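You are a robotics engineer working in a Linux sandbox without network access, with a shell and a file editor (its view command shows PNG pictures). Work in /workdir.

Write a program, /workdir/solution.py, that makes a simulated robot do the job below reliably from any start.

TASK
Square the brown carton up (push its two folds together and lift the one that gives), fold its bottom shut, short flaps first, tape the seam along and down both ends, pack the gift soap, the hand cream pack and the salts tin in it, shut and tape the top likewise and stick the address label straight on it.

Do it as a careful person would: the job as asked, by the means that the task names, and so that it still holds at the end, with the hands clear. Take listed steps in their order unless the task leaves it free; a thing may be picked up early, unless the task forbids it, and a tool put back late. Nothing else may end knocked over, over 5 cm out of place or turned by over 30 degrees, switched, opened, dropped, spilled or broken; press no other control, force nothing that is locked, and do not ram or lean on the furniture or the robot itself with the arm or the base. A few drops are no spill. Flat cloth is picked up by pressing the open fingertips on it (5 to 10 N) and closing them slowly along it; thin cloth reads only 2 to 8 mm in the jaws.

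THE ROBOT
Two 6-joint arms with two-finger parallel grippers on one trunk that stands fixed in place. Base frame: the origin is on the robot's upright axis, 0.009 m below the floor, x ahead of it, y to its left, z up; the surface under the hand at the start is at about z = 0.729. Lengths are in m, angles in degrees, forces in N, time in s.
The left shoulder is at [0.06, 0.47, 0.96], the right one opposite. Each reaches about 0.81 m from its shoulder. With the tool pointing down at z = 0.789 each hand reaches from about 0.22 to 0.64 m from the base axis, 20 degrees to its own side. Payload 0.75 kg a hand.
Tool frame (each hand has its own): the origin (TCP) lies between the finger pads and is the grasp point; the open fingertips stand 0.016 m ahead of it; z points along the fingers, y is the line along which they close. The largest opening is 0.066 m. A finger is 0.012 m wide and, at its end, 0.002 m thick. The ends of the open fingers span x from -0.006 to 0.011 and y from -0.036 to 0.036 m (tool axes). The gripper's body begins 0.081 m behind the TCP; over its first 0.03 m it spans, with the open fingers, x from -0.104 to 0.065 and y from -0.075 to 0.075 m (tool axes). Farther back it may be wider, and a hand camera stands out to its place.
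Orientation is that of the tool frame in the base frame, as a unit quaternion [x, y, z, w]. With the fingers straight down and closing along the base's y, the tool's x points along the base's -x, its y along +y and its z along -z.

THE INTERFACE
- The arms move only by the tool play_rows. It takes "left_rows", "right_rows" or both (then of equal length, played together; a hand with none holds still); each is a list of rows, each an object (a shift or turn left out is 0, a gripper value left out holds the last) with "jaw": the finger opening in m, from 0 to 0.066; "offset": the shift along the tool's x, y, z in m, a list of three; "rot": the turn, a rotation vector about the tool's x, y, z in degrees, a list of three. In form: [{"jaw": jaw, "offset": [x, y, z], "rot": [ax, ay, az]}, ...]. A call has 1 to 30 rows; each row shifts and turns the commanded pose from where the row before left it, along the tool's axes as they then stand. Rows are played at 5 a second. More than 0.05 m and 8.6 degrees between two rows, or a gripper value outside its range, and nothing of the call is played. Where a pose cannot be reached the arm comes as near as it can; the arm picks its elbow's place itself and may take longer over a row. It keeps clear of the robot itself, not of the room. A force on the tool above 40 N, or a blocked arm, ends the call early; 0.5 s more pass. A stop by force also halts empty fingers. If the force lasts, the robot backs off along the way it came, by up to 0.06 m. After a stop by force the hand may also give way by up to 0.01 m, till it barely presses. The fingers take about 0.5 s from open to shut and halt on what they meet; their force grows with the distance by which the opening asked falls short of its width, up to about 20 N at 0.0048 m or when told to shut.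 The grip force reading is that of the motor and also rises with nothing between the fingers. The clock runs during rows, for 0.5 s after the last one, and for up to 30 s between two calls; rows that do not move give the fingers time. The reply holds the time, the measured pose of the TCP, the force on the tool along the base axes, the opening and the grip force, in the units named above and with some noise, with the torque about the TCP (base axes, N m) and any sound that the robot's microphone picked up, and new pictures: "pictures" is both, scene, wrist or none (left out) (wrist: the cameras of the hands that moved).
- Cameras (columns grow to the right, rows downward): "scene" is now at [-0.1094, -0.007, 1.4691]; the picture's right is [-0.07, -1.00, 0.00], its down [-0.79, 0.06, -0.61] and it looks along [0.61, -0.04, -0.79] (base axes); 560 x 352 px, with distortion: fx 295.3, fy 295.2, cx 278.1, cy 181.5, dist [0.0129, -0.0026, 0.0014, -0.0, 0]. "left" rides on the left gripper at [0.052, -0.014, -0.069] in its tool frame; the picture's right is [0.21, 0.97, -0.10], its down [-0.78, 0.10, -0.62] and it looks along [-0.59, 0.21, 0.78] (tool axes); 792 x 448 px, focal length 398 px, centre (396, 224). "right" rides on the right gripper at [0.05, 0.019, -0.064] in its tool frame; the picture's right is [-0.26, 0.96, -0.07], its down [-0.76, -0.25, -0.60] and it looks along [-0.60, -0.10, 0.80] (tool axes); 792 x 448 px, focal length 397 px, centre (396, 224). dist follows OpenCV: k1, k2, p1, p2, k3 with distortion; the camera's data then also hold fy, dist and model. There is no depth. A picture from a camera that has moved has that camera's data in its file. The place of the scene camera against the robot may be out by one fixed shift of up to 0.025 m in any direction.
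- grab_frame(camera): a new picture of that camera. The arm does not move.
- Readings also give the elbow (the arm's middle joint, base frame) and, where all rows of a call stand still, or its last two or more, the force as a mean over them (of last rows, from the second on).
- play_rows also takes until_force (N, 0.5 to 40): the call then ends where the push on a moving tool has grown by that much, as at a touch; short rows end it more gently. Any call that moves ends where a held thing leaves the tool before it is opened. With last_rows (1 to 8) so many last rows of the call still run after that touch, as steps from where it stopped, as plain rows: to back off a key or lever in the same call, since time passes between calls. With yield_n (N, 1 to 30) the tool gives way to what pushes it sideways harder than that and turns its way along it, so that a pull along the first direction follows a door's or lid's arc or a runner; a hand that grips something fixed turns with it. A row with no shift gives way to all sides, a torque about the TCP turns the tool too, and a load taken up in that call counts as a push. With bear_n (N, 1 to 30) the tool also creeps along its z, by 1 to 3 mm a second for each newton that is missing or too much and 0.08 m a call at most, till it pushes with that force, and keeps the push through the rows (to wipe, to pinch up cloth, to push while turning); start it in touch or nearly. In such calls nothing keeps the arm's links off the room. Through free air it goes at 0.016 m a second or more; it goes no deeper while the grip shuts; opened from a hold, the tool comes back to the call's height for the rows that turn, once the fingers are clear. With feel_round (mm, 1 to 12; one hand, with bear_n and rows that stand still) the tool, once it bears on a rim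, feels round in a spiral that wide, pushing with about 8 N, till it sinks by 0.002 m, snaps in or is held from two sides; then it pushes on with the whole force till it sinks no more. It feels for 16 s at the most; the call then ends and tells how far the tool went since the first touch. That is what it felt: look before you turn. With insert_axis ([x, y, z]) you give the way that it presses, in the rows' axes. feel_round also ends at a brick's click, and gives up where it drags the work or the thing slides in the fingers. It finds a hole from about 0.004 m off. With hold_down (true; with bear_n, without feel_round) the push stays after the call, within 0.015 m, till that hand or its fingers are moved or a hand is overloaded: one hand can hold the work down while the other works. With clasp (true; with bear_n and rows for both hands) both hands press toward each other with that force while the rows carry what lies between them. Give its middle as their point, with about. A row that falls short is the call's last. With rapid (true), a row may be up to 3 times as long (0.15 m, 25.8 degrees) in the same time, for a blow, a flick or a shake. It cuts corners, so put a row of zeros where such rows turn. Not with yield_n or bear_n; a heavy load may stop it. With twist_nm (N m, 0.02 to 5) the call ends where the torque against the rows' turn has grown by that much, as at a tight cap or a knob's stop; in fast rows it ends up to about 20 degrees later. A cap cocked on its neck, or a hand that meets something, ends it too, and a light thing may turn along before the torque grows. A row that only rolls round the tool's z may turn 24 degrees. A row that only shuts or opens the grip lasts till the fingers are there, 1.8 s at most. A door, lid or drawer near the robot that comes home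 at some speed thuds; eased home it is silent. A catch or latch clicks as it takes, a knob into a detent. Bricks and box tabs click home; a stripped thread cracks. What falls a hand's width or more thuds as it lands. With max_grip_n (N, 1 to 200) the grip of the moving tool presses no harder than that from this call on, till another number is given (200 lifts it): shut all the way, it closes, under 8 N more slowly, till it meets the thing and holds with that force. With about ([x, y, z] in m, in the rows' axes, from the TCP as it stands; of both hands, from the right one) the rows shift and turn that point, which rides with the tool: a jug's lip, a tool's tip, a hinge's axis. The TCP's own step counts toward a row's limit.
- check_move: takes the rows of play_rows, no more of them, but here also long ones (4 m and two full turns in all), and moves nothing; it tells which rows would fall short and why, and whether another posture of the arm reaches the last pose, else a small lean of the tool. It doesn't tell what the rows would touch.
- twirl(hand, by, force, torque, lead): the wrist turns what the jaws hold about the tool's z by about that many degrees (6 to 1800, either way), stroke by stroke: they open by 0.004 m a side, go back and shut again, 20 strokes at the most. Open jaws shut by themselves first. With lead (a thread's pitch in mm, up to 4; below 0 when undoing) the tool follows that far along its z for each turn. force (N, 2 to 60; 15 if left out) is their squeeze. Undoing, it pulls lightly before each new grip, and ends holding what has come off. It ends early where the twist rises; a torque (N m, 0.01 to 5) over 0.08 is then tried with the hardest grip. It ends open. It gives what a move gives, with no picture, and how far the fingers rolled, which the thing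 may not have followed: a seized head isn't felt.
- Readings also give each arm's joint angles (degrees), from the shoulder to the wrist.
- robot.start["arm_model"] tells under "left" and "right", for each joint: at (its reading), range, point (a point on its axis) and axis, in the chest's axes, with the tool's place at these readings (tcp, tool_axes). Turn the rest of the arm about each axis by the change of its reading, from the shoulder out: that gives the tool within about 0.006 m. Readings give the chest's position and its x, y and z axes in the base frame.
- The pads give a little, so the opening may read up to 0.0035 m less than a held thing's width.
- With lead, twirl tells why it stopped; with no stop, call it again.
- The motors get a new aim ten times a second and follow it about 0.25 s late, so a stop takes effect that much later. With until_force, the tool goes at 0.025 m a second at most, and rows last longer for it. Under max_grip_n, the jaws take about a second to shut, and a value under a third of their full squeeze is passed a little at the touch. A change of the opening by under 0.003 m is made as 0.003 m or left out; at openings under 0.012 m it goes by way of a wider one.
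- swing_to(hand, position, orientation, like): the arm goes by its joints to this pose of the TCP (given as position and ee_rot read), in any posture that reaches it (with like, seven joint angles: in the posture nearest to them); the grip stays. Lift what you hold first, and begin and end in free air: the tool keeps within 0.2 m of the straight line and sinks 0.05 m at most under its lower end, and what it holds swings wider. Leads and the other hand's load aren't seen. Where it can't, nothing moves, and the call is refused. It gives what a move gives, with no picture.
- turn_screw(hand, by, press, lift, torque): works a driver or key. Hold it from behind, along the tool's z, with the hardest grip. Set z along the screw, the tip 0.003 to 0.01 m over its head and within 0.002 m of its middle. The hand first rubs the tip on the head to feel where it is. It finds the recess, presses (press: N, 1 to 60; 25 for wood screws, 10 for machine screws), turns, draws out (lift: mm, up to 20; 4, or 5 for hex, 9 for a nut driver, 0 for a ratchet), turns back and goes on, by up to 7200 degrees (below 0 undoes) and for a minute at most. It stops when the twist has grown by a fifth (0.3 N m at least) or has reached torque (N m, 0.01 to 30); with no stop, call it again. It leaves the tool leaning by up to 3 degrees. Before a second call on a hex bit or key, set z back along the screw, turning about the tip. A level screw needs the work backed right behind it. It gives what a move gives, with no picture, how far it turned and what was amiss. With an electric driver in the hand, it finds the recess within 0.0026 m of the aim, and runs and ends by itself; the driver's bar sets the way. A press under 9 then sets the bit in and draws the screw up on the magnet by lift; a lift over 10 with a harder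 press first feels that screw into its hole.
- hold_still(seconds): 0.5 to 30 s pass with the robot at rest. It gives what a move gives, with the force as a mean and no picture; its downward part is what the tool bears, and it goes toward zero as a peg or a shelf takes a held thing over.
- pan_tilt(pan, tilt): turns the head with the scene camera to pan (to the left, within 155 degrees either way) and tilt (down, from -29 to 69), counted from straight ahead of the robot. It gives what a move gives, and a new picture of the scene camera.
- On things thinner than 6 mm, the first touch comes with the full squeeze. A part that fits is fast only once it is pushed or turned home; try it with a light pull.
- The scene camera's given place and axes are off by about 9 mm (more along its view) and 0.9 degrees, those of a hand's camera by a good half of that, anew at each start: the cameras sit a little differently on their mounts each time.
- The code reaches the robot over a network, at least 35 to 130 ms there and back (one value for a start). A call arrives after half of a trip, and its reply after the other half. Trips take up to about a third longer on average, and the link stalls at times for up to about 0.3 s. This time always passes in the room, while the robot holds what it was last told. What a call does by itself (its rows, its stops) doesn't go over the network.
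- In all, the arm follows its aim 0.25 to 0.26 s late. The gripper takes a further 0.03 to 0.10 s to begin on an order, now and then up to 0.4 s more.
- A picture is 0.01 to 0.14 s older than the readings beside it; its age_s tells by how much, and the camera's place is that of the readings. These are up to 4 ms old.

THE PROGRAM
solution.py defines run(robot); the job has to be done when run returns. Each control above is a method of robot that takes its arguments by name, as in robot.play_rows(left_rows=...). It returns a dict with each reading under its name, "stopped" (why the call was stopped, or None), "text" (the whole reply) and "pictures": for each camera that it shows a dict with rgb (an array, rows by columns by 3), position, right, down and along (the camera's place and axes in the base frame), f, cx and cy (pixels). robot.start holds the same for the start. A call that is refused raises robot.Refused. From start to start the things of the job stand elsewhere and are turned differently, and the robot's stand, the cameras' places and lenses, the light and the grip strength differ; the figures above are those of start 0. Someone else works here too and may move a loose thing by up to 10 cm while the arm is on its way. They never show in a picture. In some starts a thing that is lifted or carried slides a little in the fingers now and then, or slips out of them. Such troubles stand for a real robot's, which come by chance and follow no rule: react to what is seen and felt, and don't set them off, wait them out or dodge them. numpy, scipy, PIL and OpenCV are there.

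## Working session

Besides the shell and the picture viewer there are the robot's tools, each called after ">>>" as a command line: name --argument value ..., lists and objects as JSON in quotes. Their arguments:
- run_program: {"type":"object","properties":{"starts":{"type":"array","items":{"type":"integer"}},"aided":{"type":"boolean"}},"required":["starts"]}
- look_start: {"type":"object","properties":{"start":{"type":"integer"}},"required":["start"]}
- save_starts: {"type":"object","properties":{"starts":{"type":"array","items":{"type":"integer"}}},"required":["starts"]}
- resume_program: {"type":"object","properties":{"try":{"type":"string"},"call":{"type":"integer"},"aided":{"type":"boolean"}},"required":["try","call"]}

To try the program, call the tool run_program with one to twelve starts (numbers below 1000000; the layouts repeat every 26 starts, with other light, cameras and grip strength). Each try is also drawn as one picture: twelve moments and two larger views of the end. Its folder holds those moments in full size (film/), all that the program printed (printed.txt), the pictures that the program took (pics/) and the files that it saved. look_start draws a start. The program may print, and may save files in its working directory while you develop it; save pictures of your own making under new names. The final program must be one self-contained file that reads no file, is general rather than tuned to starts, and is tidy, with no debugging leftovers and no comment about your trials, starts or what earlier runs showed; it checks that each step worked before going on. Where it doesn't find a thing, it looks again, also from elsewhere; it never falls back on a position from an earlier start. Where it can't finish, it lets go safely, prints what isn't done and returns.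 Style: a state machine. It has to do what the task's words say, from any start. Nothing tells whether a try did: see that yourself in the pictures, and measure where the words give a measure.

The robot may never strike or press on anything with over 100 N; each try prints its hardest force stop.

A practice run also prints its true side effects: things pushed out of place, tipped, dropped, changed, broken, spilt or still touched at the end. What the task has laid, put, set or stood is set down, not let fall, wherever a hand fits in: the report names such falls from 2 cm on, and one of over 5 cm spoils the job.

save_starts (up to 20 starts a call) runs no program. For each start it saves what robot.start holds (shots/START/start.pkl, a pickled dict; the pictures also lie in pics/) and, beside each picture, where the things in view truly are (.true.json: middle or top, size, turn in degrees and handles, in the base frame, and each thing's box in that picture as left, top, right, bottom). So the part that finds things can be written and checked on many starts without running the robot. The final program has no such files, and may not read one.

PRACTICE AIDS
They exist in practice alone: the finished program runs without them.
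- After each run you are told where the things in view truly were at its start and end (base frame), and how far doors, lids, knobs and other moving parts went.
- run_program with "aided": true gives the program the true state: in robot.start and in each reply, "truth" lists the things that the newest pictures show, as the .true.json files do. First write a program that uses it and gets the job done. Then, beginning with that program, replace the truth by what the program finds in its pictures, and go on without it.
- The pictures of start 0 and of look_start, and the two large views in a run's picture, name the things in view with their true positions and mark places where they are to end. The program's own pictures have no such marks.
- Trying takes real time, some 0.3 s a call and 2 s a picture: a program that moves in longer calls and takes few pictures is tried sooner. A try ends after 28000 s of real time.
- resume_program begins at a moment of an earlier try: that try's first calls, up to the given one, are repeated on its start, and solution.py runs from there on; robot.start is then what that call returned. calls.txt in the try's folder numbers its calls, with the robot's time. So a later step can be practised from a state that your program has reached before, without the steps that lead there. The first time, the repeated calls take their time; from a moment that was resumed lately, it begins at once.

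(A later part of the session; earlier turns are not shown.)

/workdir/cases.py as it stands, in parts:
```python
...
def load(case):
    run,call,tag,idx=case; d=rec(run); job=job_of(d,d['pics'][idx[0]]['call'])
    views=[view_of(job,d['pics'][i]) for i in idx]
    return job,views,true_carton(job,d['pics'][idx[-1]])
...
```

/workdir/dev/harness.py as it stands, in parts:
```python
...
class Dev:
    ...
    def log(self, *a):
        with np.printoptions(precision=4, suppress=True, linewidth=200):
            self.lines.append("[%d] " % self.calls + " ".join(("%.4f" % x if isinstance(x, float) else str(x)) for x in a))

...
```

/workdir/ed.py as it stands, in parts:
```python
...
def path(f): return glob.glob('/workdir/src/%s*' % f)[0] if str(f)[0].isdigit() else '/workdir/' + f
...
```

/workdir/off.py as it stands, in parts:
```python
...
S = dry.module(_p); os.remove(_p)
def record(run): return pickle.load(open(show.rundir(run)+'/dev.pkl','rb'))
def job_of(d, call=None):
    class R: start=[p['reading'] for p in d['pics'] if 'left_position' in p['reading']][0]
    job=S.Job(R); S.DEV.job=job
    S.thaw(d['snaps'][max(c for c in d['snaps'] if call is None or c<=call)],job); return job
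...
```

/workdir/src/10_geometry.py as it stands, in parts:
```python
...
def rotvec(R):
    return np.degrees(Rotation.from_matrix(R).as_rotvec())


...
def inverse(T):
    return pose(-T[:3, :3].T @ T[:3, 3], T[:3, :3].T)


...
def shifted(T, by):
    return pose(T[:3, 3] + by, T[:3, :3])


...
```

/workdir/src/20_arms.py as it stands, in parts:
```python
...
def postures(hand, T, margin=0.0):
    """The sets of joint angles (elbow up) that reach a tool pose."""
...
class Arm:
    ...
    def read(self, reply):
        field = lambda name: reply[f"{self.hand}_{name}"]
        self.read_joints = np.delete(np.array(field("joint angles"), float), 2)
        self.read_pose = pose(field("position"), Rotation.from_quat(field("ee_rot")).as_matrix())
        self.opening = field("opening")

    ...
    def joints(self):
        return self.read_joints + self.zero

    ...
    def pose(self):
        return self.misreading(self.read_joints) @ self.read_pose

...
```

```bash
cd /workdir && ./py - <<'E'
from off import *
d=record('81:55'); f=S.fmt
last=None
for r in d['rec']:
    if 384<=r['call']<=566 and r['what'][0]!='grab_frame' and ('right_rows' in r['what'][1] or r['what'][1].get('hand')=='right'):
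        a=job_of(d,r['call']).arms['right']
        extra=[k for k in r['reply'] if not k.startswith(('left_','right_','chest','time','head','truth','stopped','heard'))]
        print(r['call'],r['state'][:9],r['what'][0][:5],r['what'][1].get('right_rows',''),'p',f(a.pose[:3,3],0,1e3),'e',f((a.pose-a.aim)[:3,3],0,1e3),'r',f(S.rotvec(a.pose[:3,:3]@a.aim[:3,:3].T),1),'q',f(a.joints[3:]),extra)
E
```

```text
386 return_gu play_ 10 p 295,-187,1149 e 1,-2,-0 r -0.1,-0.3,0.1 q -11,53,-18 ["right joints allow a turn about the tool's z of"]
387 return_gu play_ 25 p 373,-289,903 e -2,1,1 r -0.3,0.3,0.4 q -104,23,-57 ["right joints allow a turn about the tool's z of"]
390 return_gu play_ 7 p 375,-291,804 e -1,-0,0 r 0.1,0.2,0.1 q -142,39,-12 ["right joints allow a turn about the tool's z of"]
391 return_gu play_ 9 p 375,-290,756 e -1,1,2 r 0.3,-0.2,0.0 q -149,48,-3 ["right joints allow a turn about the tool's z of"]
392 return_gu play_ 4 p 375,-291,755 e -1,-0,1 r 0.6,-0.3,-0.6 q -149,49,-2 ["right joints allow a turn about the tool's z of"]
393 return_gu play_ 2 p 375,-291,755 e -1,-0,1 r 0.4,-0.2,-0.3 q -149,48,-3 ["right joints allow a turn about the tool's z of"]
394 return_gu play_ 11 p 373,-289,903 e -3,1,0 r -0.1,-0.1,0.3 q -106,24,-54 ["right joints allow a turn about the tool's z of"]
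395 check_tap play_ 24 p 305,-300,1052 e -1,-0,1 r -0.1,0.1,0.4 q 10,82,-50 ["left joints allow a turn about the tool's z of", "right joints allow a turn about the tool's z of"]
401 check_tap play_ 22 p 523,-208,947 e -3,-0,3 r -0.0,0.2,0.1 q 23,83,-120 ["right joints allow a turn about the tool's z of"]
403 check_tap play_ 18 p 306,-299,1052 e 0,1,1 r 0.2,-0.1,0.3 q 10,82,-50 ["right joints allow a turn about the tool's z of"]
404 turn_over play_ 2 p 306,-299,1051 e -0,1,1 r -0.0,-0.0,0.3 q 10,82,-50 ["left joints allow a turn about the tool's z of", "right joints allow a turn about the tool's z of"]
408 turn_over swing  p 332,-142,941 e -0,0,-0 r 0.2,0.3,-0.2 q -52,-28,36 []
409 turn_over play_ 29 p 332,-142,941 e -0,0,-0 r 0.2,0.3,-0.2 q -52,-28,36 ["left joints allow a turn about the tool's z of", "right joints allow a turn about the tool's z of"]
410 turn_over play_ 7 p 344,-117,844 e -1,-1,2 r -0.1,-0.3,0.1 q -30,-42,12 ["left joints allow a turn about the tool's z of", "right joints allow a turn about the tool's z of"]
411 turn_over play_ 2 p 344,-116,841 e -0,1,-0 r 0.5,0.1,-0.1 q -30,-42,12 ["left joints allow a turn about the tool's z of", "right joints allow a turn about the tool's z of"]
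415 turn_over play_ 4 p 350,-105,841 e 0,-0,-1 r 0.3,0.1,-0.1 q -30,-41,13 ["left joints allow a turn about the tool's z of", "right joints allow a turn about the tool's z of"]
416 turn_over play_ 6 p 351,-105,841 e 2,0,-0 r 0.3,0.3,-0.5 q -29,-41,13 ["left joints allow a turn about the tool's z of", "right joints allow a turn about the tool's z of"]
418 turn_over play_ 3 p 349,-104,857 e -0,1,-5 r 0.4,0.3,0.1 q -32,-38,16 ["left joints allow a turn about the tool's z of", "right joints allow a turn about the tool's z of"]
419 turn_over play_ 7 p 341,-81,913 e 1,-0,-3 r 0.2,0.4,-0.1 q -36,-27,25 ["left joints allow a turn about the tool's z of", "right joints allow a turn about the tool's z of"]
421 turn_over play_ 15 p 342,-81,914 e 2,-0,-3 r 0.2,0.5,-0.3 q -36,-26,25 ["left joints allow a turn about the tool's z of", "right joints allow a turn about the tool's z of"]
423 turn_over play_ 15 p 342,-81,914 e 2,-0,-3 r 0.2,0.5,-0.3 q -36,-26,25 ["left joints allow a turn about the tool's z of", "right joints allow a turn about the tool's z of"]
425 turn_over play_ 10 p 343,-80,822 e 3,1,1 r 0.5,-0.4,-0.5 q -22,-42,9 ["left joints allow a turn about the tool's z of", "right joints allow a turn about the tool's z of"]
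427 turn_over play_ 4 p 342,-80,798 e 2,1,2 r 0.5,-0.5,0.0 q -21,-46,7 ["left joints allow a turn about the tool's z of", "right joints allow a turn about the tool's z of"]
428 turn_over play_ 6 p 342,-81,796 e 2,0,-0 r 0.3,-0.4,-0.2 q -21,-46,6 ["left joints allow a turn about the tool's z of", "right joints allow a turn about the tool's z of"]
430 turn_over play_ 4 p 328,-104,818 e -1,0,-3 r 0.1,0.2,0.1 q -23,-45,8 ["left joints allow a turn about the tool's z of", "right joints allow a turn about the tool's z of"]
431 turn_over play_ 7 p 310,-144,958 e 0,1,-2 r 0.1,0.4,0.2 q -53,-24,40 ["left joints allow a turn about the tool's z of", "right joints allow a turn about the tool's z of"]
432 review swing  p 304,-286,1044 e 0,-1,-0 r -0.1,-0.1,0.3 q 5,86,-45 []
433 review play_ 18 p 304,-285,1044 e 0,-1,-0 r -0.1,-0.1,0.3 q 5,86,-45 ["left joints allow a turn about the tool's z of", "right joints allow a turn about the tool's z of"]
437 take_good play_ 2 p 305,-287,1045 e -0,-1,1 r -0.1,0.1,0.1 q 5,86,-45 ["left joints allow a turn about the tool's z of", "right joints allow a turn about the tool's z of"]
470 take_good play_ 18 p 305,-286,1045 e -0,-1,1 r -0.2,0.1,-0.1 q 5,86,-45 ["left joints allow a turn about the tool's z of", "right joints allow a turn about the tool's z of"]
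506 take_good play_ 13 p 305,-286,1045 e 0,-1,0 r -0.3,-0.0,-0.3 q 5,86,-45 ["left joints allow a turn about the tool's z of", "right joints allow a turn about the tool's z of"]
543 fold_shor play_ 23 p 305,-287,1045 e 0,-2,1 r -0.2,-0.0,-0.3 q 5,86,-45 ["left joints allow a turn about the tool's z of", "right joints allow a turn about the tool's z of"]
547 fold_shor play_ 29 p 355,-67,957 e 1,-0,3 r 0.4,-0.1,-0.0 q 0,83,78 ["right joints allow a turn about the tool's z of"]
548 fold_shor play_ 10 p 356,-67,830 e 2,-0,6 r 0.6,-0.7,-0.3 q -0,63,79 ["right joints allow a turn about the tool's z of"]
549 fold_shor play_ 2 p 356,-67,830 e 2,-0,6 r 0.5,-0.6,-0.3 q -0,63,79 ["right joints allow a turn about the tool's z of"]
550 fold_shor play_ 11 p 328,-61,830 e 3,-0,6 r 0.5,-0.7,2.1 q -1,61,115 ["right joints allow a turn about the tool's z of"]
551 fold_shor play_ 2 p 328,-61,830 e 3,-0,6 r 0.5,-0.7,3.0 q -1,61,114 ['right hand out of reach, approached as far as the arm can', "right joints allow a turn about the tool's z of"]
552 fold_shor play_ 9 p 323,-64,952 e -2,-3,-2 r 0.5,-0.7,2.6 q -0,79,115 ["right joints allow a turn about the tool's z of"]
553 fold_shor play_ 30 p 316,-304,1040 e 9,-3,-3 r 0.7,-0.8,2.7 q 5,84,-46 ["left joints allow a turn about the tool's z of", "right joints allow a turn about the tool's z of"]
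554 fold_shor play_ 1 p 313,-311,1041 e 10,-4,-3 r 0.9,-0.9,2.8 q 5,84,-51 ["left joints allow a turn about the tool's z of", "right joints allow a turn about the tool's z of"]
558 fold_shor play_ 30 p 479,-158,946 e 3,5,4 r 0.8,-0.8,2.7 q 25,89,-18 ["left joints allow a turn about the tool's z of", "right joints allow a turn about the tool's z of"]
559 fold_shor play_ 3 p 492,-146,928 e 3,7,5 r 0.7,-1.0,2.7 q 27,90,-15 ["left joints allow a turn about the tool's z of", "right joints allow a turn about the tool's z of"]
563 fold_shor play_ 12 p 483,-132,817 e 6,5,7 r 0.8,-1.1,2.6 q 29,75,-21 ["left joints allow a turn about the tool's z of", "right joints allow a turn about the tool's z of"]
564 fold_shor play_ 3 p 482,-132,816 e 4,6,5 r 0.9,-0.7,2.3 q 29,75,-21 ["left joints allow a turn about the tool's z of", "right joints allow a turn about the tool's z of"]
565 fold_shor play_ 3 p 482,-132,815 e 4,6,5 r 1.2,-0.7,2.0 q 29,74,-21 ["left joints allow a turn about the tool's z of", "right joints allow a turn about the tool's z of"]
566 fold_shor play_ 3 p 482,-132,815 e 4,6,5 r 1.3,-0.6,2.0 q 29,74,-21 ["left joints allow a turn about the tool's z of", "right joints allow a turn about the tool's z of"]
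```

```bash
cd /workdir && ./py - <<'E'
from off import *
import glob
f=S.fmt
for run in sorted(glob.glob('runs/07[4-9]_start*')+glob.glob('runs/08*_start*')):
    if not os.path.exists(run+'/dev.pkl'): continue
    d=pickle.load(open(run+'/dev.pkl','rb'))
    for r in d['rec']:
        for k in r['reply']:
            if not k.startswith(('left_','right_','chest','time','head','truth','stopped','heard','text')) and 'allow a turn' not in k:
                print(run,r['call'],r['state'],r['what'],k,r['reply'][k])
d=record('81:55')
for c in (549,550,551,552):
    a=job_of(d,c).arms['right']; D=a.read_pose@S.inverse(a.command); print(c,f((a.read_pose-a.command)[:3,3],1,1e3),f(S.rotvec(D[:3,:3]),1),f(a.read_joints,1))
E
sed -n 549,553p runs/081_start55/calls.txt | cut -c1-200
```

```text
runs/074_start0 4 calibrate ('grab_frame', {'camera': 'scene'}) taken 
runs/074_start0 7 calibrate ('grab_frame', {'camera': 'left'}) taken 
runs/074_start0 10 calibrate ('grab_frame', {'camera': 'left'}) taken 
runs/074_start0 13 calibrate ('grab_frame', {'camera': 'left'}) taken 
runs/074_start0 16 calibrate ('grab_frame', {'camera': 'left'}) taken 
runs/074_start0 19 calibrate ('grab_frame', {'camera': 'left'}) taken 
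runs/074_start0 22 calibrate ('grab_frame', {'camera': 'left'}) taken 
runs/074_start0 25 calibrate ('grab_frame', {'camera': 'left'}) taken 
runs/074_start0 28 calibrate ('grab_frame', {'camera': 'left'}) taken 
runs/074_start0 31 calibrate ('grab_frame', {'camera': 'left'}) taken 
runs/074_start0 34 calibrate ('grab_frame', {'camera': 'left'}) taken 
runs/074_start0 38 calibrate ('grab_frame', {'camera': 'right'}) taken 
runs/074_start0 41 calibrate ('grab_frame', {'camera': 'right'}) taken 
runs/074_start0 44 calibrate ('grab_frame', {'camera': 'right'}) taken 
runs/074_start0 47 calibrate ('grab_frame', {'camera': 'right'}) taken 
runs/074_start0 50 calibrate ('grab_frame', {'camera': 'right'}) taken 
runs/074_start0 53 calibrate ('grab_frame', {'camera': 'right'}) taken 
runs/074_start0 56 calibrate ('grab_frame', {'camera': 'right'}) taken 
runs/074_start0 59 calibrate ('grab_frame', {'camera': 'right'}) taken 
runs/074_start0 62 calibrate ('grab_frame', {'camera': 'right'}) taken 
runs/074_start0 65 calibrate ('grab_frame', {'camera': 'right'}) taken 
runs/074_start0 67 calibrate ('grab_frame', {'camera': 'scene'}) taken 
runs/074_start0 69 make_room ('grab_frame', {'camera': 'left'}) taken 
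runs/074_start0 70 make_room ('grab_frame', {'camera': 'right'}) taken 
runs/074_start0 71 make_room ('grab_frame', {'camera': 'scene'}) taken 
runs/074_start0 79 make_room ('grab_frame', {'camera': 'left'}) taken 
runs/074_start0 80 make_room ('grab_frame', {'camera': 'right'}) taken 
runs/074_start0 81 make_room ('grab_frame', {'camera': 'scene'}) taken 
runs/074_start0 89 make_room ('grab_frame', {'camera': 'left'}) taken 
runs/074_start0 90 make_room ('grab_frame', {'camera': 'right'}) taken 
runs/074_start0 91 make_room ('grab_frame', {'camera': 'scene'}) taken 
runs/074_start0 93 square_up ('grab_frame', {'camera': 'left'}) taken 
runs/074_start0 94 square_up ('grab_frame', {'camera': 'right'}) taken 
runs/074_start0 95 square_up ('grab_frame', {'camera': 'scene'}) taken 
runs/074_start0 103 square_up ('grab_frame', {'camera': 'scene'}) taken 
runs/074_start0 105 square_up ('grab_frame', {'camera': 'scene'}) taken 
runs/074_start0 107 square_up ('grab_frame', {'camera': 'scene'}) taken 
runs/074_start0 109 square_up ('grab_frame', {'camera': 'scene'}) taken 
runs/074_start0 111 square_up ('grab_frame', {'camera': 'scene'}) taken 
runs/074_start0 113 square_up ('grab_frame', {'camera': 'scene'}) taken 
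runs/074_start0 115 square_up ('grab_frame', {'camera': 'scene'}) taken 
runs/074_start0 117 square_up ('grab_frame', {'camera': 'scene'}) taken 
runs/074_start0 119 square_up ('grab_frame', {'camera': 'scene'}) taken 
runs/074_start0 121 square_up ('grab_frame', {'camera': 'scene'}) taken 
runs/074_start0 124 square_up ('grab_frame', {'camera': 'scene'}) taken 
runs/074_start0 126 square_up ('grab_frame', {'camera': 'scene'}) taken 
runs/074_start0 129 square_up ('grab_frame', {'camera': 'scene'}) taken 
runs/074_start0 131 stand_up ('grab_frame', {'camera': 'left'}) taken 
runs/074_start0 132 stand_up ('grab_frame', {'camera': 'right'}) taken 
runs/074_start0 133 stand_up ('grab_frame', {'camera': 'scene'}) taken 
runs/074_start0 137 stand_up ('grab_frame', {'camera': 'scene'}) taken 
runs/074_start0 143 stand_up ('grab_frame', {'camera': 'scene'}) taken 
runs/074_start0 146 fold_short_flaps ('grab_frame', {'camera': 'left'}) taken 
runs/074_start0 147 fold_short_flaps ('grab_frame', {'camera': 'right'}) taken 
runs/074_start0 148 fold_short_flaps ('grab_frame', {'camera': 'scene'}) taken 
runs/074_start0 157 fold_short_flaps ('grab_frame', {'camera': 'scene'}) taken 
runs/074_start0 165 fold_short_flaps ('grab_frame', {'camera': 'scene'}) taken 
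runs/074_start0 167 fold_short_flaps ('grab_frame', {'camera': 'scene'}) taken 
runs/074_start0 170 fold_short_flaps ('grab_frame', {'camera': 'scene'}) taken 
runs/074_start0 172 fold_long_flaps ('grab_frame', {'camera': 'left'}) taken 
runs/074_start0 173 fold_long_flaps ('grab_frame', {'camera': 'right'}) taken 
runs/074_start0 174 fold_long_flaps ('grab_frame', {'camera': 'scene'}) taken 
runs/074_start0 182 fold_long_flaps ('grab_frame', {'camera': 'scene'}) taken 
runs/074_start0 184 fold_long_flaps ('grab_frame', {'camera': 'left'}) taken 
runs/074_start0 185 fold_long_flaps ('grab_frame', {'camera': 'right'}) taken 
runs/074_start0 186 fold_long_flaps ('grab_frame', {'camera': 'scene'}) taken 
runs/074_start0 190 fold_long_flaps ('grab_frame', {'camera': 'scene'}) taken 
runs/074_start0 197 fold_long_flaps ('grab_frame', {'camera': 'scene'}) taken 
runs/074_start0 206 fold_long_flaps ('grab_frame', {'camera': 'scene'}) taken 
runs/074_start0 209 hold_shut ('grab_frame', {'camera': 'scene'}) taken 
runs/074_start0 212 hold_shut ('grab_frame', {'camera': 'scene'}) taken 
runs/074_start0 214 hold_shut ('grab_frame', {'camera': 'scene'}) taken 
runs/074_start0 216 take_gun ('grab_frame', {'camera': 'left'}) taken 
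runs/074_start0 217 take_gun ('grab_frame', {'camera': 'right'}) taken 
runs/074_start0 218 take_gun ('grab_frame', {'camera': 'scene'}) taken 
runs/074_start0 220 take_gun ('grab_frame', {'camera': 'right'}) taken 
runs/074_start0 221 take_gun ('play_rows', {'right_rows': 12}) stops so far 1, the hardest at 40 N
runs/074_start11 4 calibrate ('grab_frame', {'camera': 'scene'}) taken 
runs/074_start11 7 calibrate ('grab_frame', {'camera': 'left'}) taken 
runs/074_start11 10 calibrate ('grab_frame', {'camera': 'left'}) taken 
runs/074_start11 13 calibrate ('grab_frame', {'camera': 'left'}) taken 
runs/074_start11 16 calibrate ('grab_frame', {'camera': 'left'}) taken 
runs/074_start11 19 calibrate ('grab_frame', {'camera': 'left'}) taken 
runs/074_start11 22 calibrate ('grab_frame', {'camera': 'left'}) taken 
runs/074_start11 25 calibrate ('grab_frame', {'camera': 'left'}) taken 
runs/074_start11 28 calibrate ('grab_frame', {'camera': 'left'}) taken 
runs/074_start11 31 calibrate ('grab_frame', {'camera': 'left'}) taken 
runs/074_start11 34 calibrate ('grab_frame', {'camera': 'left'}) taken 
runs/074_start11 38 calibrate ('grab_frame', {'camera': 'right'}) taken 
runs/074_start11 41 calibrate ('grab_frame', {'camera': 'right'}) taken 
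runs/074_start11 44 calibrate ('grab_frame', {'camera': 'right'}) taken 
runs/074_start11 47 calibrate ('grab_frame', {'camera': 'right'}) taken 
runs/074_start11 50 calibrate ('grab_frame', {'camera': 'right'}) taken 
runs/074_start11 53 calibrate ('grab_frame', {'camera': 'right'}) taken 
runs/074_start11 56 calibrate ('grab_frame', {'camera': 'right'}) taken 
runs/074_start11 59 calibrate ('grab_frame', {'camera': 'right'}) taken 
runs/074_start11 62 calibrate ('grab_frame', {'camera': 'right'}) taken 
runs/074_start11 65 calibrate ('grab_frame', {'camera': 'right'}) taken 
runs/074_start11 67 calibrate ('grab_frame', {'camera': 'scene'}) taken 
runs/074_start11 69 make_room ('grab_frame', {'camera': 'left'}) taken 
runs/074_start11 70 make_room ('grab_frame', {'camera': 'right'}) taken 
runs/074_start11 71 make_room ('grab_frame', {'camera': 'scene'}) taken 
runs/074_start11 80 make_room ('grab_frame', {'camera': 'left'}) taken 
runs/074_start11 81 make_room ('grab_frame', {'camera': 'right'}) taken 
runs/074_start11 82 make_room ('grab_frame', {'camera': 'scene'}) taken 
runs/074_start11 90 make_room ('grab_frame', {'camera': 'left'}) taken 
runs/074_start11 91 make_room ('grab_frame', {'camera': 'right'}) taken 
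runs/074_start11 92 make_room ('grab_frame', {'camera': 'scene'}) taken 
runs/074_start11 94 square_up ('grab_frame', {'camera': 'left'}) taken 
runs/074_start11 95 square_up ('grab_frame', {'camera': 'right'}) taken 
runs/074_start11 96 square_up ('grab_frame', {'camera': 'scene'}) taken 
runs/074_start11 103 square_up ('grab_frame', {'camera': 'scene'}) taken 
runs/074_start11 105 square_up ('grab_frame', {'camera': 'scene'}) taken 
runs/074_start11 107 square_up ('grab_frame', {'camera': 'scene'}) taken 
runs/074_start11 109 square_up ('grab_frame', {'camera': 'scene'}) taken 
runs/074_start11 111 square_up ('grab_frame', {'camera': 'scene'}) taken 
runs/074_start11 113 square_up ('grab_frame', {'camera': 'scene'}) taken 
runs/074_start11 115 square_up ('grab_frame', {'camera': 'scene'}) taken 
runs/074_start11 117 square_up ('grab_frame', {'camera': 'scene'}) taken 
runs/074_start11 119 square_up ('grab_frame', {'camera': 'scene'}) taken 
runs/074_start11 121 square_up ('grab_frame', {'camera': 'scene'}) taken 
runs/074_start11 124 square_up ('grab_frame', {'camera': 'scene'}) taken 
runs/074_start11 126 square_up ('grab_frame', {'camera': 'scene'}) taken 
runs/074_start11 129 square_up ('grab_frame', {'camera': 'scene'}) taken 
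runs/074_start11 131 stand_up ('grab_frame', {'camera': 'left'}) taken 
runs/074_start11 132 stand_up ('grab_frame', {'camera': 'right'}) taken 
runs/074_start11 133 stand_up ('grab_frame', {'camera': 'scene'}) taken 
runs/074_start11 135 stand_up ('play_rows', {'right_rows': 18}) right hand out of reach, approached as far as the arm can row 12 (row 12: the arm would meet the robot's body; short by 0.005 m and 1.0 degrees)
runs/074_start15 4 calibrate ('grab_frame', {'camera': 'scene'}) taken 
runs/074_start15 7 calibrate ('grab_frame', {'camera': 'left'}) taken 
runs/074_start15 10 calibrate ('grab_frame', {'camera': 'left'}) taken 
runs/074_start15 13 calibrate ('grab_frame', {'camera': 'left'}) taken 
runs/074_start15 16 calibrate ('grab_frame', {'camera': 'left'}) taken 
runs/074_start15 19 calibrate ('grab_frame', {'camera': 'left'}) taken 
runs/074_start15 22 calibrate ('grab_frame', {'camera': 'left'}) taken 
runs/074_start15 25 calibrate ('grab_frame', {'camera': 'left'}) taken 
runs/074_start15 28 calibrate ('grab_frame', {'camera': 'left'}) taken 
runs/074_start15 31 calibrate ('grab_frame', {'camera': 'left'}) taken 
runs/074_start15 34 calibrate ('grab_frame', {'camera': 'left'}) taken 
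runs/074_start15 38 calibrate ('grab_frame', {'camera': 'right'}) taken 
runs/074_start15 41 calibrate ('grab_frame', {'camera': 'right'}) taken 
runs/074_start15 44 calibrate ('grab_frame', {'camera': 'right'}) taken 
runs/074_start15 47 calibrate ('grab_frame', {'camera': 'right'}) taken 
runs/074_start15 50 calibrate ('grab_frame', {'camera': 'right'}) taken 
runs/074_start15 53 calibrate ('grab_frame', {'camera': 'right'}) taken 
runs/074_start15 56 calibrate ('grab_frame', {'camera': 'right'}) taken 
runs/074_start15 59 calibrate ('grab_frame', {'camera': 'right'}) taken 
runs/074_start15 62 calibrate ('grab_frame', {'camera': 'right'}) taken 
runs/074_start15 65 calibrate ('grab_frame', {'camera': 'right'}) taken 
runs/074_start15 67 calibrate ('grab_frame', {'camera': 'scene'}) taken 
runs/074_start15 69 make_room ('grab_frame', {'camera': 'left'}) taken 
runs/074_start15 70 make_room ('grab_frame', {'camera': 'right'}) taken 
runs/074_start15 71 make_room ('grab_frame', {'camera': 'scene'}) taken 
runs/074_start15 79 make_room ('grab_frame', {'camera': 'left'}) taken 
runs/074_start15 80 make_room ('grab_frame', {'camera': 'right'}) taken 
runs/074_start15 81 make_room ('grab_frame', {'camera': 'scene'}) taken 
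runs/074_start15 83 square_up ('grab_frame', {'camera': 'left'}) taken 
runs/074_start15 84 square_up ('grab_frame', {'camera': 'right'}) taken 
runs/074_start15 85 square_up ('grab_frame', {'camera': 'scene'}) taken 
runs/074_start15 93 square_up ('grab_frame', {'camera': 'scene'}) taken 
runs/074_start15 95 square_up ('grab_frame', {'camera': 'scene'}) taken 
runs/074_start15 97 square_up ('grab_frame', {'camera': 'scene'}) taken 
runs/074_start15 99 square_up ('grab_frame', {'camera': 'scene'}) taken 
runs/074_start15 101 square_up ('grab_frame', {'camera': 'scene'}) taken 
runs/074_start15 103 square_up ('grab_frame', {'camera': 'scene'}) taken 
runs/074_start15 105 square_up ('grab_frame', {'camera': 'scene'}) taken 
runs/074_start15 107 square_up ('grab_frame', {'camera': 'scene'}) taken 
runs/074_start15 109 square_up ('grab_frame', {'camera': 'scene'}) taken 
runs/074_start15 111 square_up ('grab_frame', {'camera': 'scene'}) taken 
runs/074_start15 114 square_up ('grab_frame', {'camera': 'scene'}) taken 
runs/074_start15 116 square_up ('grab_frame', {'camera': 'scene'}) taken 
runs/074_start15 119 square_up ('grab_frame', {'camera': 'scene'}) taken 
runs/074_start15 121 stand_up ('grab_frame', {'camera': 'left'}) taken 
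runs/074_start15 122 stand_up ('grab_frame', {'camera': 'right'}) taken 
runs/074_start15 123 stand_up ('grab_frame', {'camera': 'scene'}) taken 
runs/074_start15 127 stand_up ('grab_frame', {'camera': 'scene'}) taken 
runs/074_start15 133 stand_up ('grab_frame', {'camera': 'scene'}) taken 
runs/074_start15 136 fold_short_flaps ('grab_frame', {'camera': 'left'}) taken 
runs/074_start15 137 fold_short_flaps ('grab_frame', {'camera': 'right'}) taken 
runs/074_start15 138 fold_short_flaps ('grab_frame', {'camera': 'scene'}) taken 
runs/074_start15 147 fold_short_flaps ('grab_frame', {'camera': 'scene'}) taken 
runs/074_start15 155 fold_short_flaps ('grab_frame', {'camera': 'scene'}) taken 
runs/074_start15 157 fold_short_flaps ('grab_frame', {'camera': 'scene'}) taken 
runs/074_start15 160 fold_short_flaps ('grab_frame', {'camera': 'scene'}) taken 
runs/074_start15 162 fold_long_flaps ('grab_frame', {'camera': 'left'}) taken 
runs/074_start15 163 fold_long_flaps ('grab_frame', {'camera': 'right'}) taken 
runs/074_start15 164 fold_long_flaps ('grab_frame', {'camera': 'scene'}) taken 
runs/074_start15 172 fold_long_flaps ('grab_frame', {'camera': 'scene'}) taken 
runs/074_start15 174 fold_long_flaps ('grab_frame', {'camera': 'left'}) taken 
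runs/074_start15 175 fold_long_flaps ('grab_frame', {'camera': 'right'}) taken 
runs/074_start15 176 fold_long_flaps ('grab_frame', {'camera': 'scene'}) taken 
runs/074_start15 179 fold_long_flaps ('grab_frame', {'camera': 'scene'}) taken 
runs/074_start15 186 fold_long_flaps ('grab_frame', {'camera': 'scene'}) taken 
runs/074_start15 195 fold_long_flaps ('grab_frame', {'camera': 'scene'}) taken 
runs/074_start15 198 hold_shut ('grab_frame', {'camera': 'scene'}) taken 
runs/074_start15 201 hold_shut ('grab_frame', {'camera': 'scene'}) taken 
runs/074_start15 203 hold_shut ('grab_frame', {'camera': 'scene'}) taken 
runs/074_start15 205 take_gun ('grab_frame', {'camera': 'left'}) taken 
runs/074_start15 206 take_gun ('grab_frame', {'camera': 'right'}) taken 
runs/074_start15 207 take_gun ('grab_frame', {'camera': 'scene'}) taken 
runs/074_start15 209 take_gun ('grab_frame', {'camera': 'right'}) taken 
runs/074_start15 212 take_gun ('grab_frame', {'camera': 'right'}) taken 
< truncated lines 203-9443 >
...calibrate ('grab_frame', {'camera': 'right'}) taken 
runs/082_start17 41 calibrate ('grab_frame', {'camera': 'right'}) taken 
runs/082_start17 44 calibrate ('grab_frame', {'camera': 'right'}) taken 
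runs/082_start17 47 calibrate ('grab_frame', {'camera': 'right'}) taken 
runs/082_start17 50 calibrate ('grab_frame', {'camera': 'right'}) taken 
runs/082_start17 53 calibrate ('grab_frame', {'camera': 'right'}) taken 
runs/082_start17 56 calibrate ('grab_frame', {'camera': 'right'}) taken 
runs/082_start17 59 calibrate ('grab_frame', {'camera': 'right'}) taken 
runs/082_start17 62 calibrate ('grab_frame', {'camera': 'right'}) taken 
runs/082_start17 65 calibrate ('grab_frame', {'camera': 'right'}) taken 
runs/082_start17 67 calibrate ('grab_frame', {'camera': 'scene'}) taken 
runs/082_start17 69 survey ('grab_frame', {'camera': 'left'}) taken 
runs/082_start17 70 survey ('grab_frame', {'camera': 'scene'}) taken 
runs/082_start17 71 survey ('grab_frame', {'camera': 'right'}) taken 
runs/082_start17 72 survey ('grab_frame', {'camera': 'scene'}) taken 
runs/082_start17 73 survey ('grab_frame', {'camera': 'right'}) taken 
runs/082_start17 74 survey ('grab_frame', {'camera': 'scene'}) taken 
runs/082_start17 76 make_room ('grab_frame', {'camera': 'left'}) taken 
runs/082_start17 77 make_room ('grab_frame', {'camera': 'right'}) taken 
runs/082_start17 78 make_room ('grab_frame', {'camera': 'scene'}) taken 
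runs/082_start17 83 make_room ('grab_frame', {'camera': 'scene'}) taken 
runs/082_start17 87 make_room ('grab_frame', {'camera': 'left'}) taken 
runs/082_start17 88 make_room ('grab_frame', {'camera': 'right'}) taken 
runs/082_start17 89 make_room ('grab_frame', {'camera': 'scene'}) taken 
runs/082_start17 91 square_up ('grab_frame', {'camera': 'left'}) taken 
runs/082_start17 92 square_up ('grab_frame', {'camera': 'right'}) taken 
runs/082_start17 93 square_up ('grab_frame', {'camera': 'scene'}) taken 
runs/082_start17 96 square_up ('grab_frame', {'camera': 'left'}) taken 
runs/082_start17 97 square_up ('grab_frame', {'camera': 'right'}) taken 
runs/082_start17 98 square_up ('grab_frame', {'camera': 'scene'}) taken 
runs/082_start17 108 square_up ('grab_frame', {'camera': 'scene'}) taken 
runs/082_start17 110 square_up ('grab_frame', {'camera': 'scene'}) taken 
runs/082_start17 112 square_up ('grab_frame', {'camera': 'scene'}) taken 
runs/082_start17 114 square_up ('grab_frame', {'camera': 'scene'}) taken 
runs/082_start17 116 square_up ('grab_frame', {'camera': 'scene'}) taken 
runs/082_start17 118 square_up ('grab_frame', {'camera': 'scene'}) taken 
runs/082_start17 120 square_up ('grab_frame', {'camera': 'scene'}) taken 
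runs/082_start17 122 square_up ('grab_frame', {'camera': 'scene'}) taken 
runs/082_start17 124 square_up ('grab_frame', {'camera': 'scene'}) taken 
runs/082_start17 126 square_up ('grab_frame', {'camera': 'scene'}) taken 
runs/082_start17 129 square_up ('grab_frame', {'camera': 'scene'}) taken 
runs/082_start17 131 square_up ('grab_frame', {'camera': 'scene'}) taken 
runs/082_start42 4 calibrate ('grab_frame', {'camera': 'scene'}) taken 
runs/082_start42 7 calibrate ('grab_frame', {'camera': 'left'}) taken 
runs/082_start42 10 calibrate ('grab_frame', {'camera': 'left'}) taken 
runs/082_start42 13 calibrate ('grab_frame', {'camera': 'left'}) taken 
runs/082_start42 16 calibrate ('grab_frame', {'camera': 'left'}) taken 
runs/082_start42 19 calibrate ('grab_frame', {'camera': 'left'}) taken 
runs/082_start42 22 calibrate ('grab_frame', {'camera': 'left'}) taken 
runs/082_start42 25 calibrate ('grab_frame', {'camera': 'left'}) taken 
runs/082_start42 28 calibrate ('grab_frame', {'camera': 'left'}) taken 
runs/082_start42 31 calibrate ('grab_frame', {'camera': 'left'}) taken 
runs/082_start42 34 calibrate ('grab_frame', {'camera': 'left'}) taken 
runs/082_start42 38 calibrate ('grab_frame', {'camera': 'right'}) taken 
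runs/082_start42 41 calibrate ('grab_frame', {'camera': 'right'}) taken 
runs/082_start42 44 calibrate ('grab_frame', {'camera': 'right'}) taken 
runs/082_start42 47 calibrate ('grab_frame', {'camera': 'right'}) taken 
runs/082_start42 50 calibrate ('grab_frame', {'camera': 'right'}) taken 
runs/082_start42 53 calibrate ('grab_frame', {'camera': 'right'}) taken 
runs/082_start42 56 calibrate ('grab_frame', {'camera': 'right'}) taken 
runs/082_start42 59 calibrate ('grab_frame', {'camera': 'right'}) taken 
runs/082_start42 62 calibrate ('grab_frame', {'camera': 'right'}) taken 
runs/082_start42 65 calibrate ('grab_frame', {'camera': 'right'}) taken 
runs/082_start42 67 calibrate ('grab_frame', {'camera': 'scene'}) taken 
runs/082_start42 69 survey ('grab_frame', {'camera': 'left'}) taken 
runs/082_start42 70 survey ('grab_frame', {'camera': 'scene'}) taken 
runs/082_start42 71 survey ('grab_frame', {'camera': 'right'}) taken 
runs/082_start42 72 survey ('grab_frame', {'camera': 'scene'}) taken 
runs/082_start42 73 survey ('grab_frame', {'camera': 'right'}) taken 
runs/082_start42 74 survey ('grab_frame', {'camera': 'scene'}) taken 
runs/082_start42 76 make_room ('grab_frame', {'camera': 'left'}) taken 
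runs/082_start42 77 make_room ('grab_frame', {'camera': 'right'}) taken 
runs/082_start42 78 make_room ('grab_frame', {'camera': 'scene'}) taken 
runs/082_start42 83 make_room ('grab_frame', {'camera': 'scene'}) taken 
runs/082_start42 87 make_room ('grab_frame', {'camera': 'left'}) taken 
runs/082_start42 88 make_room ('grab_frame', {'camera': 'right'}) taken 
runs/082_start42 89 make_room ('grab_frame', {'camera': 'scene'}) taken 
runs/082_start42 91 square_up ('grab_frame', {'camera': 'left'}) taken 
runs/082_start42 92 square_up ('grab_frame', {'camera': 'right'}) taken 
runs/082_start42 93 square_up ('grab_frame', {'camera': 'scene'}) taken 
runs/082_start42 96 square_up ('grab_frame', {'camera': 'left'}) taken 
runs/082_start42 97 square_up ('grab_frame', {'camera': 'right'}) taken 
runs/082_start42 98 square_up ('grab_frame', {'camera': 'scene'}) taken 
runs/082_start42 112 square_up ('grab_frame', {'camera': 'scene'}) taken 
runs/082_start42 114 square_up ('grab_frame', {'camera': 'scene'}) taken 
runs/082_start42 116 square_up ('grab_frame', {'camera': 'scene'}) taken 
runs/082_start42 118 square_up ('grab_frame', {'camera': 'scene'}) taken 
runs/082_start42 120 square_up ('grab_frame', {'camera': 'scene'}) taken 
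runs/082_start42 122 square_up ('grab_frame', {'camera': 'scene'}) taken 
runs/082_start42 124 square_up ('grab_frame', {'camera': 'scene'}) taken 
runs/082_start42 126 square_up ('grab_frame', {'camera': 'scene'}) taken 
runs/082_start42 128 square_up ('grab_frame', {'camera': 'scene'}) taken 
runs/082_start42 130 square_up ('grab_frame', {'camera': 'scene'}) taken 
runs/082_start42 133 square_up ('grab_frame', {'camera': 'scene'}) taken 
runs/082_start42 135 square_up ('grab_frame', {'camera': 'scene'}) taken 
runs/082_start54 4 calibrate ('grab_frame', {'camera': 'scene'}) taken 
runs/082_start54 7 calibrate ('grab_frame', {'camera': 'left'}) taken 
runs/082_start54 10 calibrate ('grab_frame', {'camera': 'left'}) taken 
runs/082_start54 13 calibrate ('grab_frame', {'camera': 'left'}) taken 
runs/082_start54 16 calibrate ('grab_frame', {'camera': 'left'}) taken 
runs/082_start54 19 calibrate ('grab_frame', {'camera': 'left'}) taken 
runs/082_start54 22 calibrate ('grab_frame', {'camera': 'left'}) taken 
runs/082_start54 25 calibrate ('grab_frame', {'camera': 'left'}) taken 
runs/082_start54 28 calibrate ('grab_frame', {'camera': 'left'}) taken 
runs/082_start54 31 calibrate ('grab_frame', {'camera': 'left'}) taken 
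runs/082_start54 34 calibrate ('grab_frame', {'camera': 'left'}) taken 
runs/082_start54 38 calibrate ('grab_frame', {'camera': 'right'}) taken 
runs/082_start54 41 calibrate ('grab_frame', {'camera': 'right'}) taken 
runs/082_start54 44 calibrate ('grab_frame', {'camera': 'right'}) taken 
runs/082_start54 47 calibrate ('grab_frame', {'camera': 'right'}) taken 
runs/082_start54 50 calibrate ('grab_frame', {'camera': 'right'}) taken 
runs/082_start54 53 calibrate ('grab_frame', {'camera': 'right'}) taken 
runs/082_start54 56 calibrate ('grab_frame', {'camera': 'right'}) taken 
runs/082_start54 59 calibrate ('grab_frame', {'camera': 'right'}) taken 
runs/082_start54 62 calibrate ('grab_frame', {'camera': 'right'}) taken 
runs/082_start54 65 calibrate ('grab_frame', {'camera': 'right'}) taken 
runs/082_start54 67 calibrate ('grab_frame', {'camera': 'scene'}) taken 
runs/082_start54 69 survey ('grab_frame', {'camera': 'left'}) taken 
runs/082_start54 70 survey ('grab_frame', {'camera': 'scene'}) taken 
runs/082_start54 71 survey ('grab_frame', {'camera': 'right'}) taken 
runs/082_start54 72 survey ('grab_frame', {'camera': 'scene'}) taken 
runs/082_start54 73 survey ('grab_frame', {'camera': 'right'}) taken 
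runs/082_start54 74 survey ('grab_frame', {'camera': 'scene'}) taken 
runs/082_start54 76 make_room ('grab_frame', {'camera': 'left'}) taken 
runs/082_start54 77 make_room ('grab_frame', {'camera': 'right'}) taken 
runs/082_start54 78 make_room ('grab_frame', {'camera': 'scene'}) taken 
runs/082_start54 83 make_room ('grab_frame', {'camera': 'scene'}) taken 
runs/082_start54 87 make_room ('grab_frame', {'camera': 'left'}) taken 
runs/082_start54 88 make_room ('grab_frame', {'camera': 'right'}) taken 
runs/082_start54 89 make_room ('grab_frame', {'camera': 'scene'}) taken 
runs/082_start54 91 square_up ('grab_frame', {'camera': 'left'}) taken 
runs/082_start54 92 square_up ('grab_frame', {'camera': 'right'}) taken 
runs/082_start54 93 square_up ('grab_frame', {'camera': 'scene'}) taken 
runs/082_start54 96 square_up ('grab_frame', {'camera': 'left'}) taken 
runs/082_start54 97 square_up ('grab_frame', {'camera': 'right'}) taken 
runs/082_start54 98 square_up ('grab_frame', {'camera': 'scene'}) taken 
runs/082_start54 107 square_up ('grab_frame', {'camera': 'scene'}) taken 
runs/082_start54 109 square_up ('grab_frame', {'camera': 'scene'}) taken 
runs/082_start54 111 square_up ('grab_frame', {'camera': 'scene'}) taken 
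runs/082_start54 113 square_up ('grab_frame', {'camera': 'scene'}) taken 
runs/082_start54 115 square_up ('grab_frame', {'camera': 'scene'}) taken 
runs/082_start54 117 square_up ('grab_frame', {'camera': 'scene'}) taken 
runs/082_start54 119 square_up ('grab_frame', {'camera': 'scene'}) taken 
runs/082_start54 121 square_up ('grab_frame', {'camera': 'scene'}) taken 
runs/082_start54 123 square_up ('grab_frame', {'camera': 'scene'}) taken 
runs/082_start54 125 square_up ('grab_frame', {'camera': 'scene'}) taken 
runs/082_start54 128 square_up ('grab_frame', {'camera': 'scene'}) taken 
runs/082_start54 130 square_up ('grab_frame', {'camera': 'scene'}) taken 
runs/082_start55 4 calibrate ('grab_frame', {'camera': 'scene'}) taken 
runs/082_start55 7 calibrate ('grab_frame', {'camera': 'left'}) taken 
runs/082_start55 10 calibrate ('grab_frame', {'camera': 'left'}) taken 
runs/082_start55 13 calibrate ('grab_frame', {'camera': 'left'}) taken 
runs/082_start55 16 calibrate ('grab_frame', {'camera': 'left'}) taken 
runs/082_start55 19 calibrate ('grab_frame', {'camera': 'left'}) taken 
runs/082_start55 22 calibrate ('grab_frame', {'camera': 'left'}) taken 
runs/082_start55 25 calibrate ('grab_frame', {'camera': 'left'}) taken 
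runs/082_start55 28 calibrate ('grab_frame', {'camera': 'left'}) taken 
runs/082_start55 31 calibrate ('grab_frame', {'camera': 'left'}) taken 
runs/082_start55 34 calibrate ('grab_frame', {'camera': 'left'}) taken 
runs/082_start55 38 calibrate ('grab_frame', {'camera': 'right'}) taken 
runs/082_start55 41 calibrate ('grab_frame', {'camera': 'right'}) taken 
runs/082_start55 44 calibrate ('grab_frame', {'camera': 'right'}) taken 
runs/082_start55 47 calibrate ('grab_frame', {'camera': 'right'}) taken 
runs/082_start55 50 calibrate ('grab_frame', {'camera': 'right'}) taken 
runs/082_start55 53 calibrate ('grab_frame', {'camera': 'right'}) taken 
runs/082_start55 56 calibrate ('grab_frame', {'camera': 'right'}) taken 
runs/082_start55 59 calibrate ('grab_frame', {'camera': 'right'}) taken 
runs/082_start55 62 calibrate ('grab_frame', {'camera': 'right'}) taken 
runs/082_start55 65 calibrate ('grab_frame', {'camera': 'right'}) taken 
runs/082_start55 67 calibrate ('grab_frame', {'camera': 'scene'}) taken 
runs/082_start55 69 survey ('grab_frame', {'camera': 'left'}) taken 
runs/082_start55 70 survey ('grab_frame', {'camera': 'scene'}) taken 
runs/082_start55 71 survey ('grab_frame', {'camera': 'right'}) taken 
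runs/082_start55 72 survey ('grab_frame', {'camera': 'scene'}) taken 
runs/082_start55 73 survey ('grab_frame', {'camera': 'right'}) taken 
runs/082_start55 74 survey ('grab_frame', {'camera': 'scene'}) taken 
runs/082_start55 76 make_room ('grab_frame', {'camera': 'left'}) taken 
runs/082_start55 77 make_room ('grab_frame', {'camera': 'right'}) taken 
runs/082_start55 78 make_room ('grab_frame', {'camera': 'scene'}) taken 
runs/082_start55 83 make_room ('grab_frame', {'camera': 'scene'}) taken 
runs/082_start55 87 make_room ('grab_frame', {'camera': 'left'}) taken 
runs/082_start55 88 make_room ('grab_frame', {'camera': 'right'}) taken 
runs/082_start55 89 make_room ('grab_frame', {'camera': 'scene'}) taken 
runs/082_start55 91 square_up ('grab_frame', {'camera': 'left'}) taken 
runs/082_start55 92 square_up ('grab_frame', {'camera': 'right'}) taken 
runs/082_start55 93 square_up ('grab_frame', {'camera': 'scene'}) taken 
runs/082_start55 96 square_up ('grab_frame', {'camera': 'left'}) taken 
runs/082_start55 97 square_up ('grab_frame', {'camera': 'right'}) taken 
runs/082_start55 98 square_up ('grab_frame', {'camera': 'scene'}) taken 
runs/082_start55 108 square_up ('grab_frame', {'camera': 'scene'}) taken 
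runs/082_start55 110 square_up ('grab_frame', {'camera': 'scene'}) taken 
runs/082_start55 112 square_up ('grab_frame', {'camera': 'scene'}) taken 
runs/082_start55 114 square_up ('grab_frame', {'camera': 'scene'}) taken 
runs/082_start55 116 square_up ('grab_frame', {'camera': 'scene'}) taken 
runs/082_start55 118 square_up ('grab_frame', {'camera': 'scene'}) taken 
runs/082_start55 120 square_up ('grab_frame', {'camera': 'scene'}) taken 
runs/082_start55 122 square_up ('grab_frame', {'camera': 'scene'}) taken 
runs/082_start55 124 square_up ('grab_frame', {'camera': 'scene'}) taken 
runs/082_start55 126 square_up ('grab_frame', {'camera': 'scene'}) taken 
runs/082_start55 129 square_up ('grab_frame', {'camera': 'scene'}) taken 
runs/082_start55 131 square_up ('grab_frame', {'camera': 'scene'}) taken 
549 -0.1,-1.6,0.0 -0.2,0.0,-0.1 54.8,37.2,79.4,-3.0,62.7,78.2
550 2.4,-2.5,0.4 -0.3,-0.0,2.1 57.8,35.3,83.0,-3.2,61.1,114.2
551 2.3,-2.4,0.4 -0.4,-0.0,3.0 57.8,35.3,83.0,-3.2,61.1,113.4
552 -2.4,-5.0,-20.5 -1.5,0.6,2.7 58.2,26.3,73.8,-3.1,79.4,114.1
549 790.0 s play_rows
550 792.8 s play_rows
551 794.7 s play_rows
552 797.1 s play_rows
553 803.8 s play_rows
```

```bash
cd /workdir && ./py - <<'E' | head -12 | cut -c1-260
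from off import *
import glob
for run in sorted(glob.glob('runs/07[7-9]_start*')+glob.glob('runs/08[01]_start*')):
    if not os.path.exists(run+'/dev.pkl'): continue
    d=pickle.load(open(run+'/dev.pkl','rb'))
    for r in d['rec']:
        for k in r['reply']:
            if not k.startswith(('left_','right_','chest','time','head','truth','stop','heard','text','taken')) and 'allow a turn' not in k:
                print(run[5:],r['call'],r['state'],r['what'][1],k[:30],r['reply'][k])
d=record('81:55')
for r in d['rec']:
    if r['call'] in (549,550,551): print([v for k,v in r['reply'].items() if 'allow' in k])
E
./py - <<'E'
import pickle,glob
s=pickle.load(open(glob.glob('shots/*/start.pkl')[0],'rb'))
for h in ('left','right'):
    m=s['arm_model'][h]; print({k:(v if k!='joints' else [j['range'] for j in v]) for k,v in m.items() if k=='joints'} or str(m)[:300])
E
```

```text
079_start42 403 return_gun {'right_rows': 11} right hand out of reach, appro row 3 (row 3: the arm would meet the robot's body; short by 0.009 m and 0.0 degrees)
081_start55 551 fold_short_flaps {'right_rows': 2} right hand out of reach, appro row 1 (row 1: the arm can't take that pose from this posture; short by 0.0 m and 3.0 degrees)
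[[90.0, -250.0]]
[[50.0, -290.0]]
[[60.0, -290.0]]
{'at': [33.56, 0.06, 0.01, 97.71, 0.09, 83.06, 33.41], 'range': [[-175.0, 175.0], [-104.0, 70.0], [0.0, 0.0], [2.0, 178.0], [-175.0, 175.0], [-105.0, 126.0], [-175.0, 175.0]], 'point': [[0.06, 0.47, -0.0481], [0.06, 0.47, 0.0], [0.06, 0.47, 0.0], [0.1099, 0.4369, 0.2999], [0.275, 0.3274, 0.2729], [0
{'at': [57.49, 44.25, 0.0, 36.35, 0.02, 100.45, 57.27], 'range': [[-175.0, 175.0], [-104.0, 70.0], [0.0, 0.0], [2.0, 178.0], [-175.0, 175.0], [-105.0, 126.0], [-175.0, 175.0]], 'point': [[0.06, -0.47, -0.048], [0.06, -0.47, 0.0], [0.06, -0.47, 0.0], [0.1954, -0.2575, 0.1733], [0.3015, -0.0911, 0.206
```

```bash
cd /workdir && ./lg 81:59 200 '==|REFUS' | tail -12 | cut -c1-200; ./py - <<'E' | head -30 | cut -c1-200
from off import *
import re
d=record('81:59'); f=S.fmt
L=open('runs/081_start59/log.txt').read()
c0=int(re.findall(r'\[(\d+)\] == take_gun',L)[-1]); c1=int(re.findall(r'\[(\d+)\] == return_gun',L)[0])
for r in d['rec']:
    if c0<=r['call']<=c0+24 and r['what'][0]!='grab_frame':
        a=job_of(d,r['call']).arms['right']; print(r['call'],r['what'][0],f(a.pose[:3,3],0,1e3),f((a.pose-a.aim)[:3,3],0,1e3),f(a.joints))
c1=int(re.findall(r'\[(\d+)\] REFUSED',L)[0])
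job=job_of(d,c1-1); a=job.arms['right']; print(f(a.joints))
down=job.gun_home@S.inverse(job.gun_in_hand)
for z in (0.25,0.2,0.15,0.1,0.05,0): print(z,[f(q-a.zero) for q in S.postures('right',S.inverse(a.base)@S.shifted(down,z*S.EZ))])
print(f(a.zero,1))
E
```

```text
572 == hold_shut t=845
578 == take_gun t=856
597 == tape t=878
699 == return_gun t=957
702 REFUSED swing_to it found no way there; nothing moved
707 == return_gun t=973
710 REFUSED swing_to it found no way there; nothing moved
715 == return_gun t=989
718 REFUSED swing_to it found no way there; nothing moved
723 == return_gun t=1005
726 REFUSED swing_to it found no way there; nothing moved
731 == return_gun t=1021
578 play_rows 334,-144,913 0,0,-2 46,5,118,18,31,58
579 play_rows 307,-296,1025 -1,0,-1 30,-10,109,8,82,-49
583 play_rows 495,-313,895 -0,2,0 25,10,120,-51,17,-115
586 play_rows 485,-315,813 1,1,1 25,22,126,-117,12,-49
589 play_rows 490,-314,779 0,0,1 25,28,124,-133,16,-32
592 play_rows 496,-312,747 -0,2,2 25,34,122,-145,19,-20
593 play_rows 496,-312,746 0,2,1 25,35,122,-146,19,-20
594 play_rows 495,-315,771 -1,-1,-5 24,30,123,-136,15,-31
595 play_rows 495,-314,891 -0,-0,-4 24,11,121,-46,14,-122
598 play_rows 298,-184,1056 1,1,0 49,-25,130,6,25,-26
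601 play_rows 531,-73,980 1,-0,5 35,26,82,37,28,-59
602 play_rows 524,-69,970 2,0,5 36,26,84,38,26,-60
52,-24,128,-7,27,-17
0.25 ['23,-2,116,-19,26,-151', '23,-2,116,161,-21,29']
0.2 ['23,3,121,-31,17,-138', '23,3,121,149,-12,42']
0.15 ['23,9,124,-70,10,-99', '23,9,124,110,-6,81']
0.1 ['23,17,126,-131,12,-37', '23,17,126,49,-8,143']
0.05 ['23,26,126,-153,20,-15', '23,26,126,27,-15,165']
0 ['23,35,125,-161,27,-6', '23,35,125,19,-22,174']
0.4,0.2,0.1,-0.4,-2.2,-2.9
```

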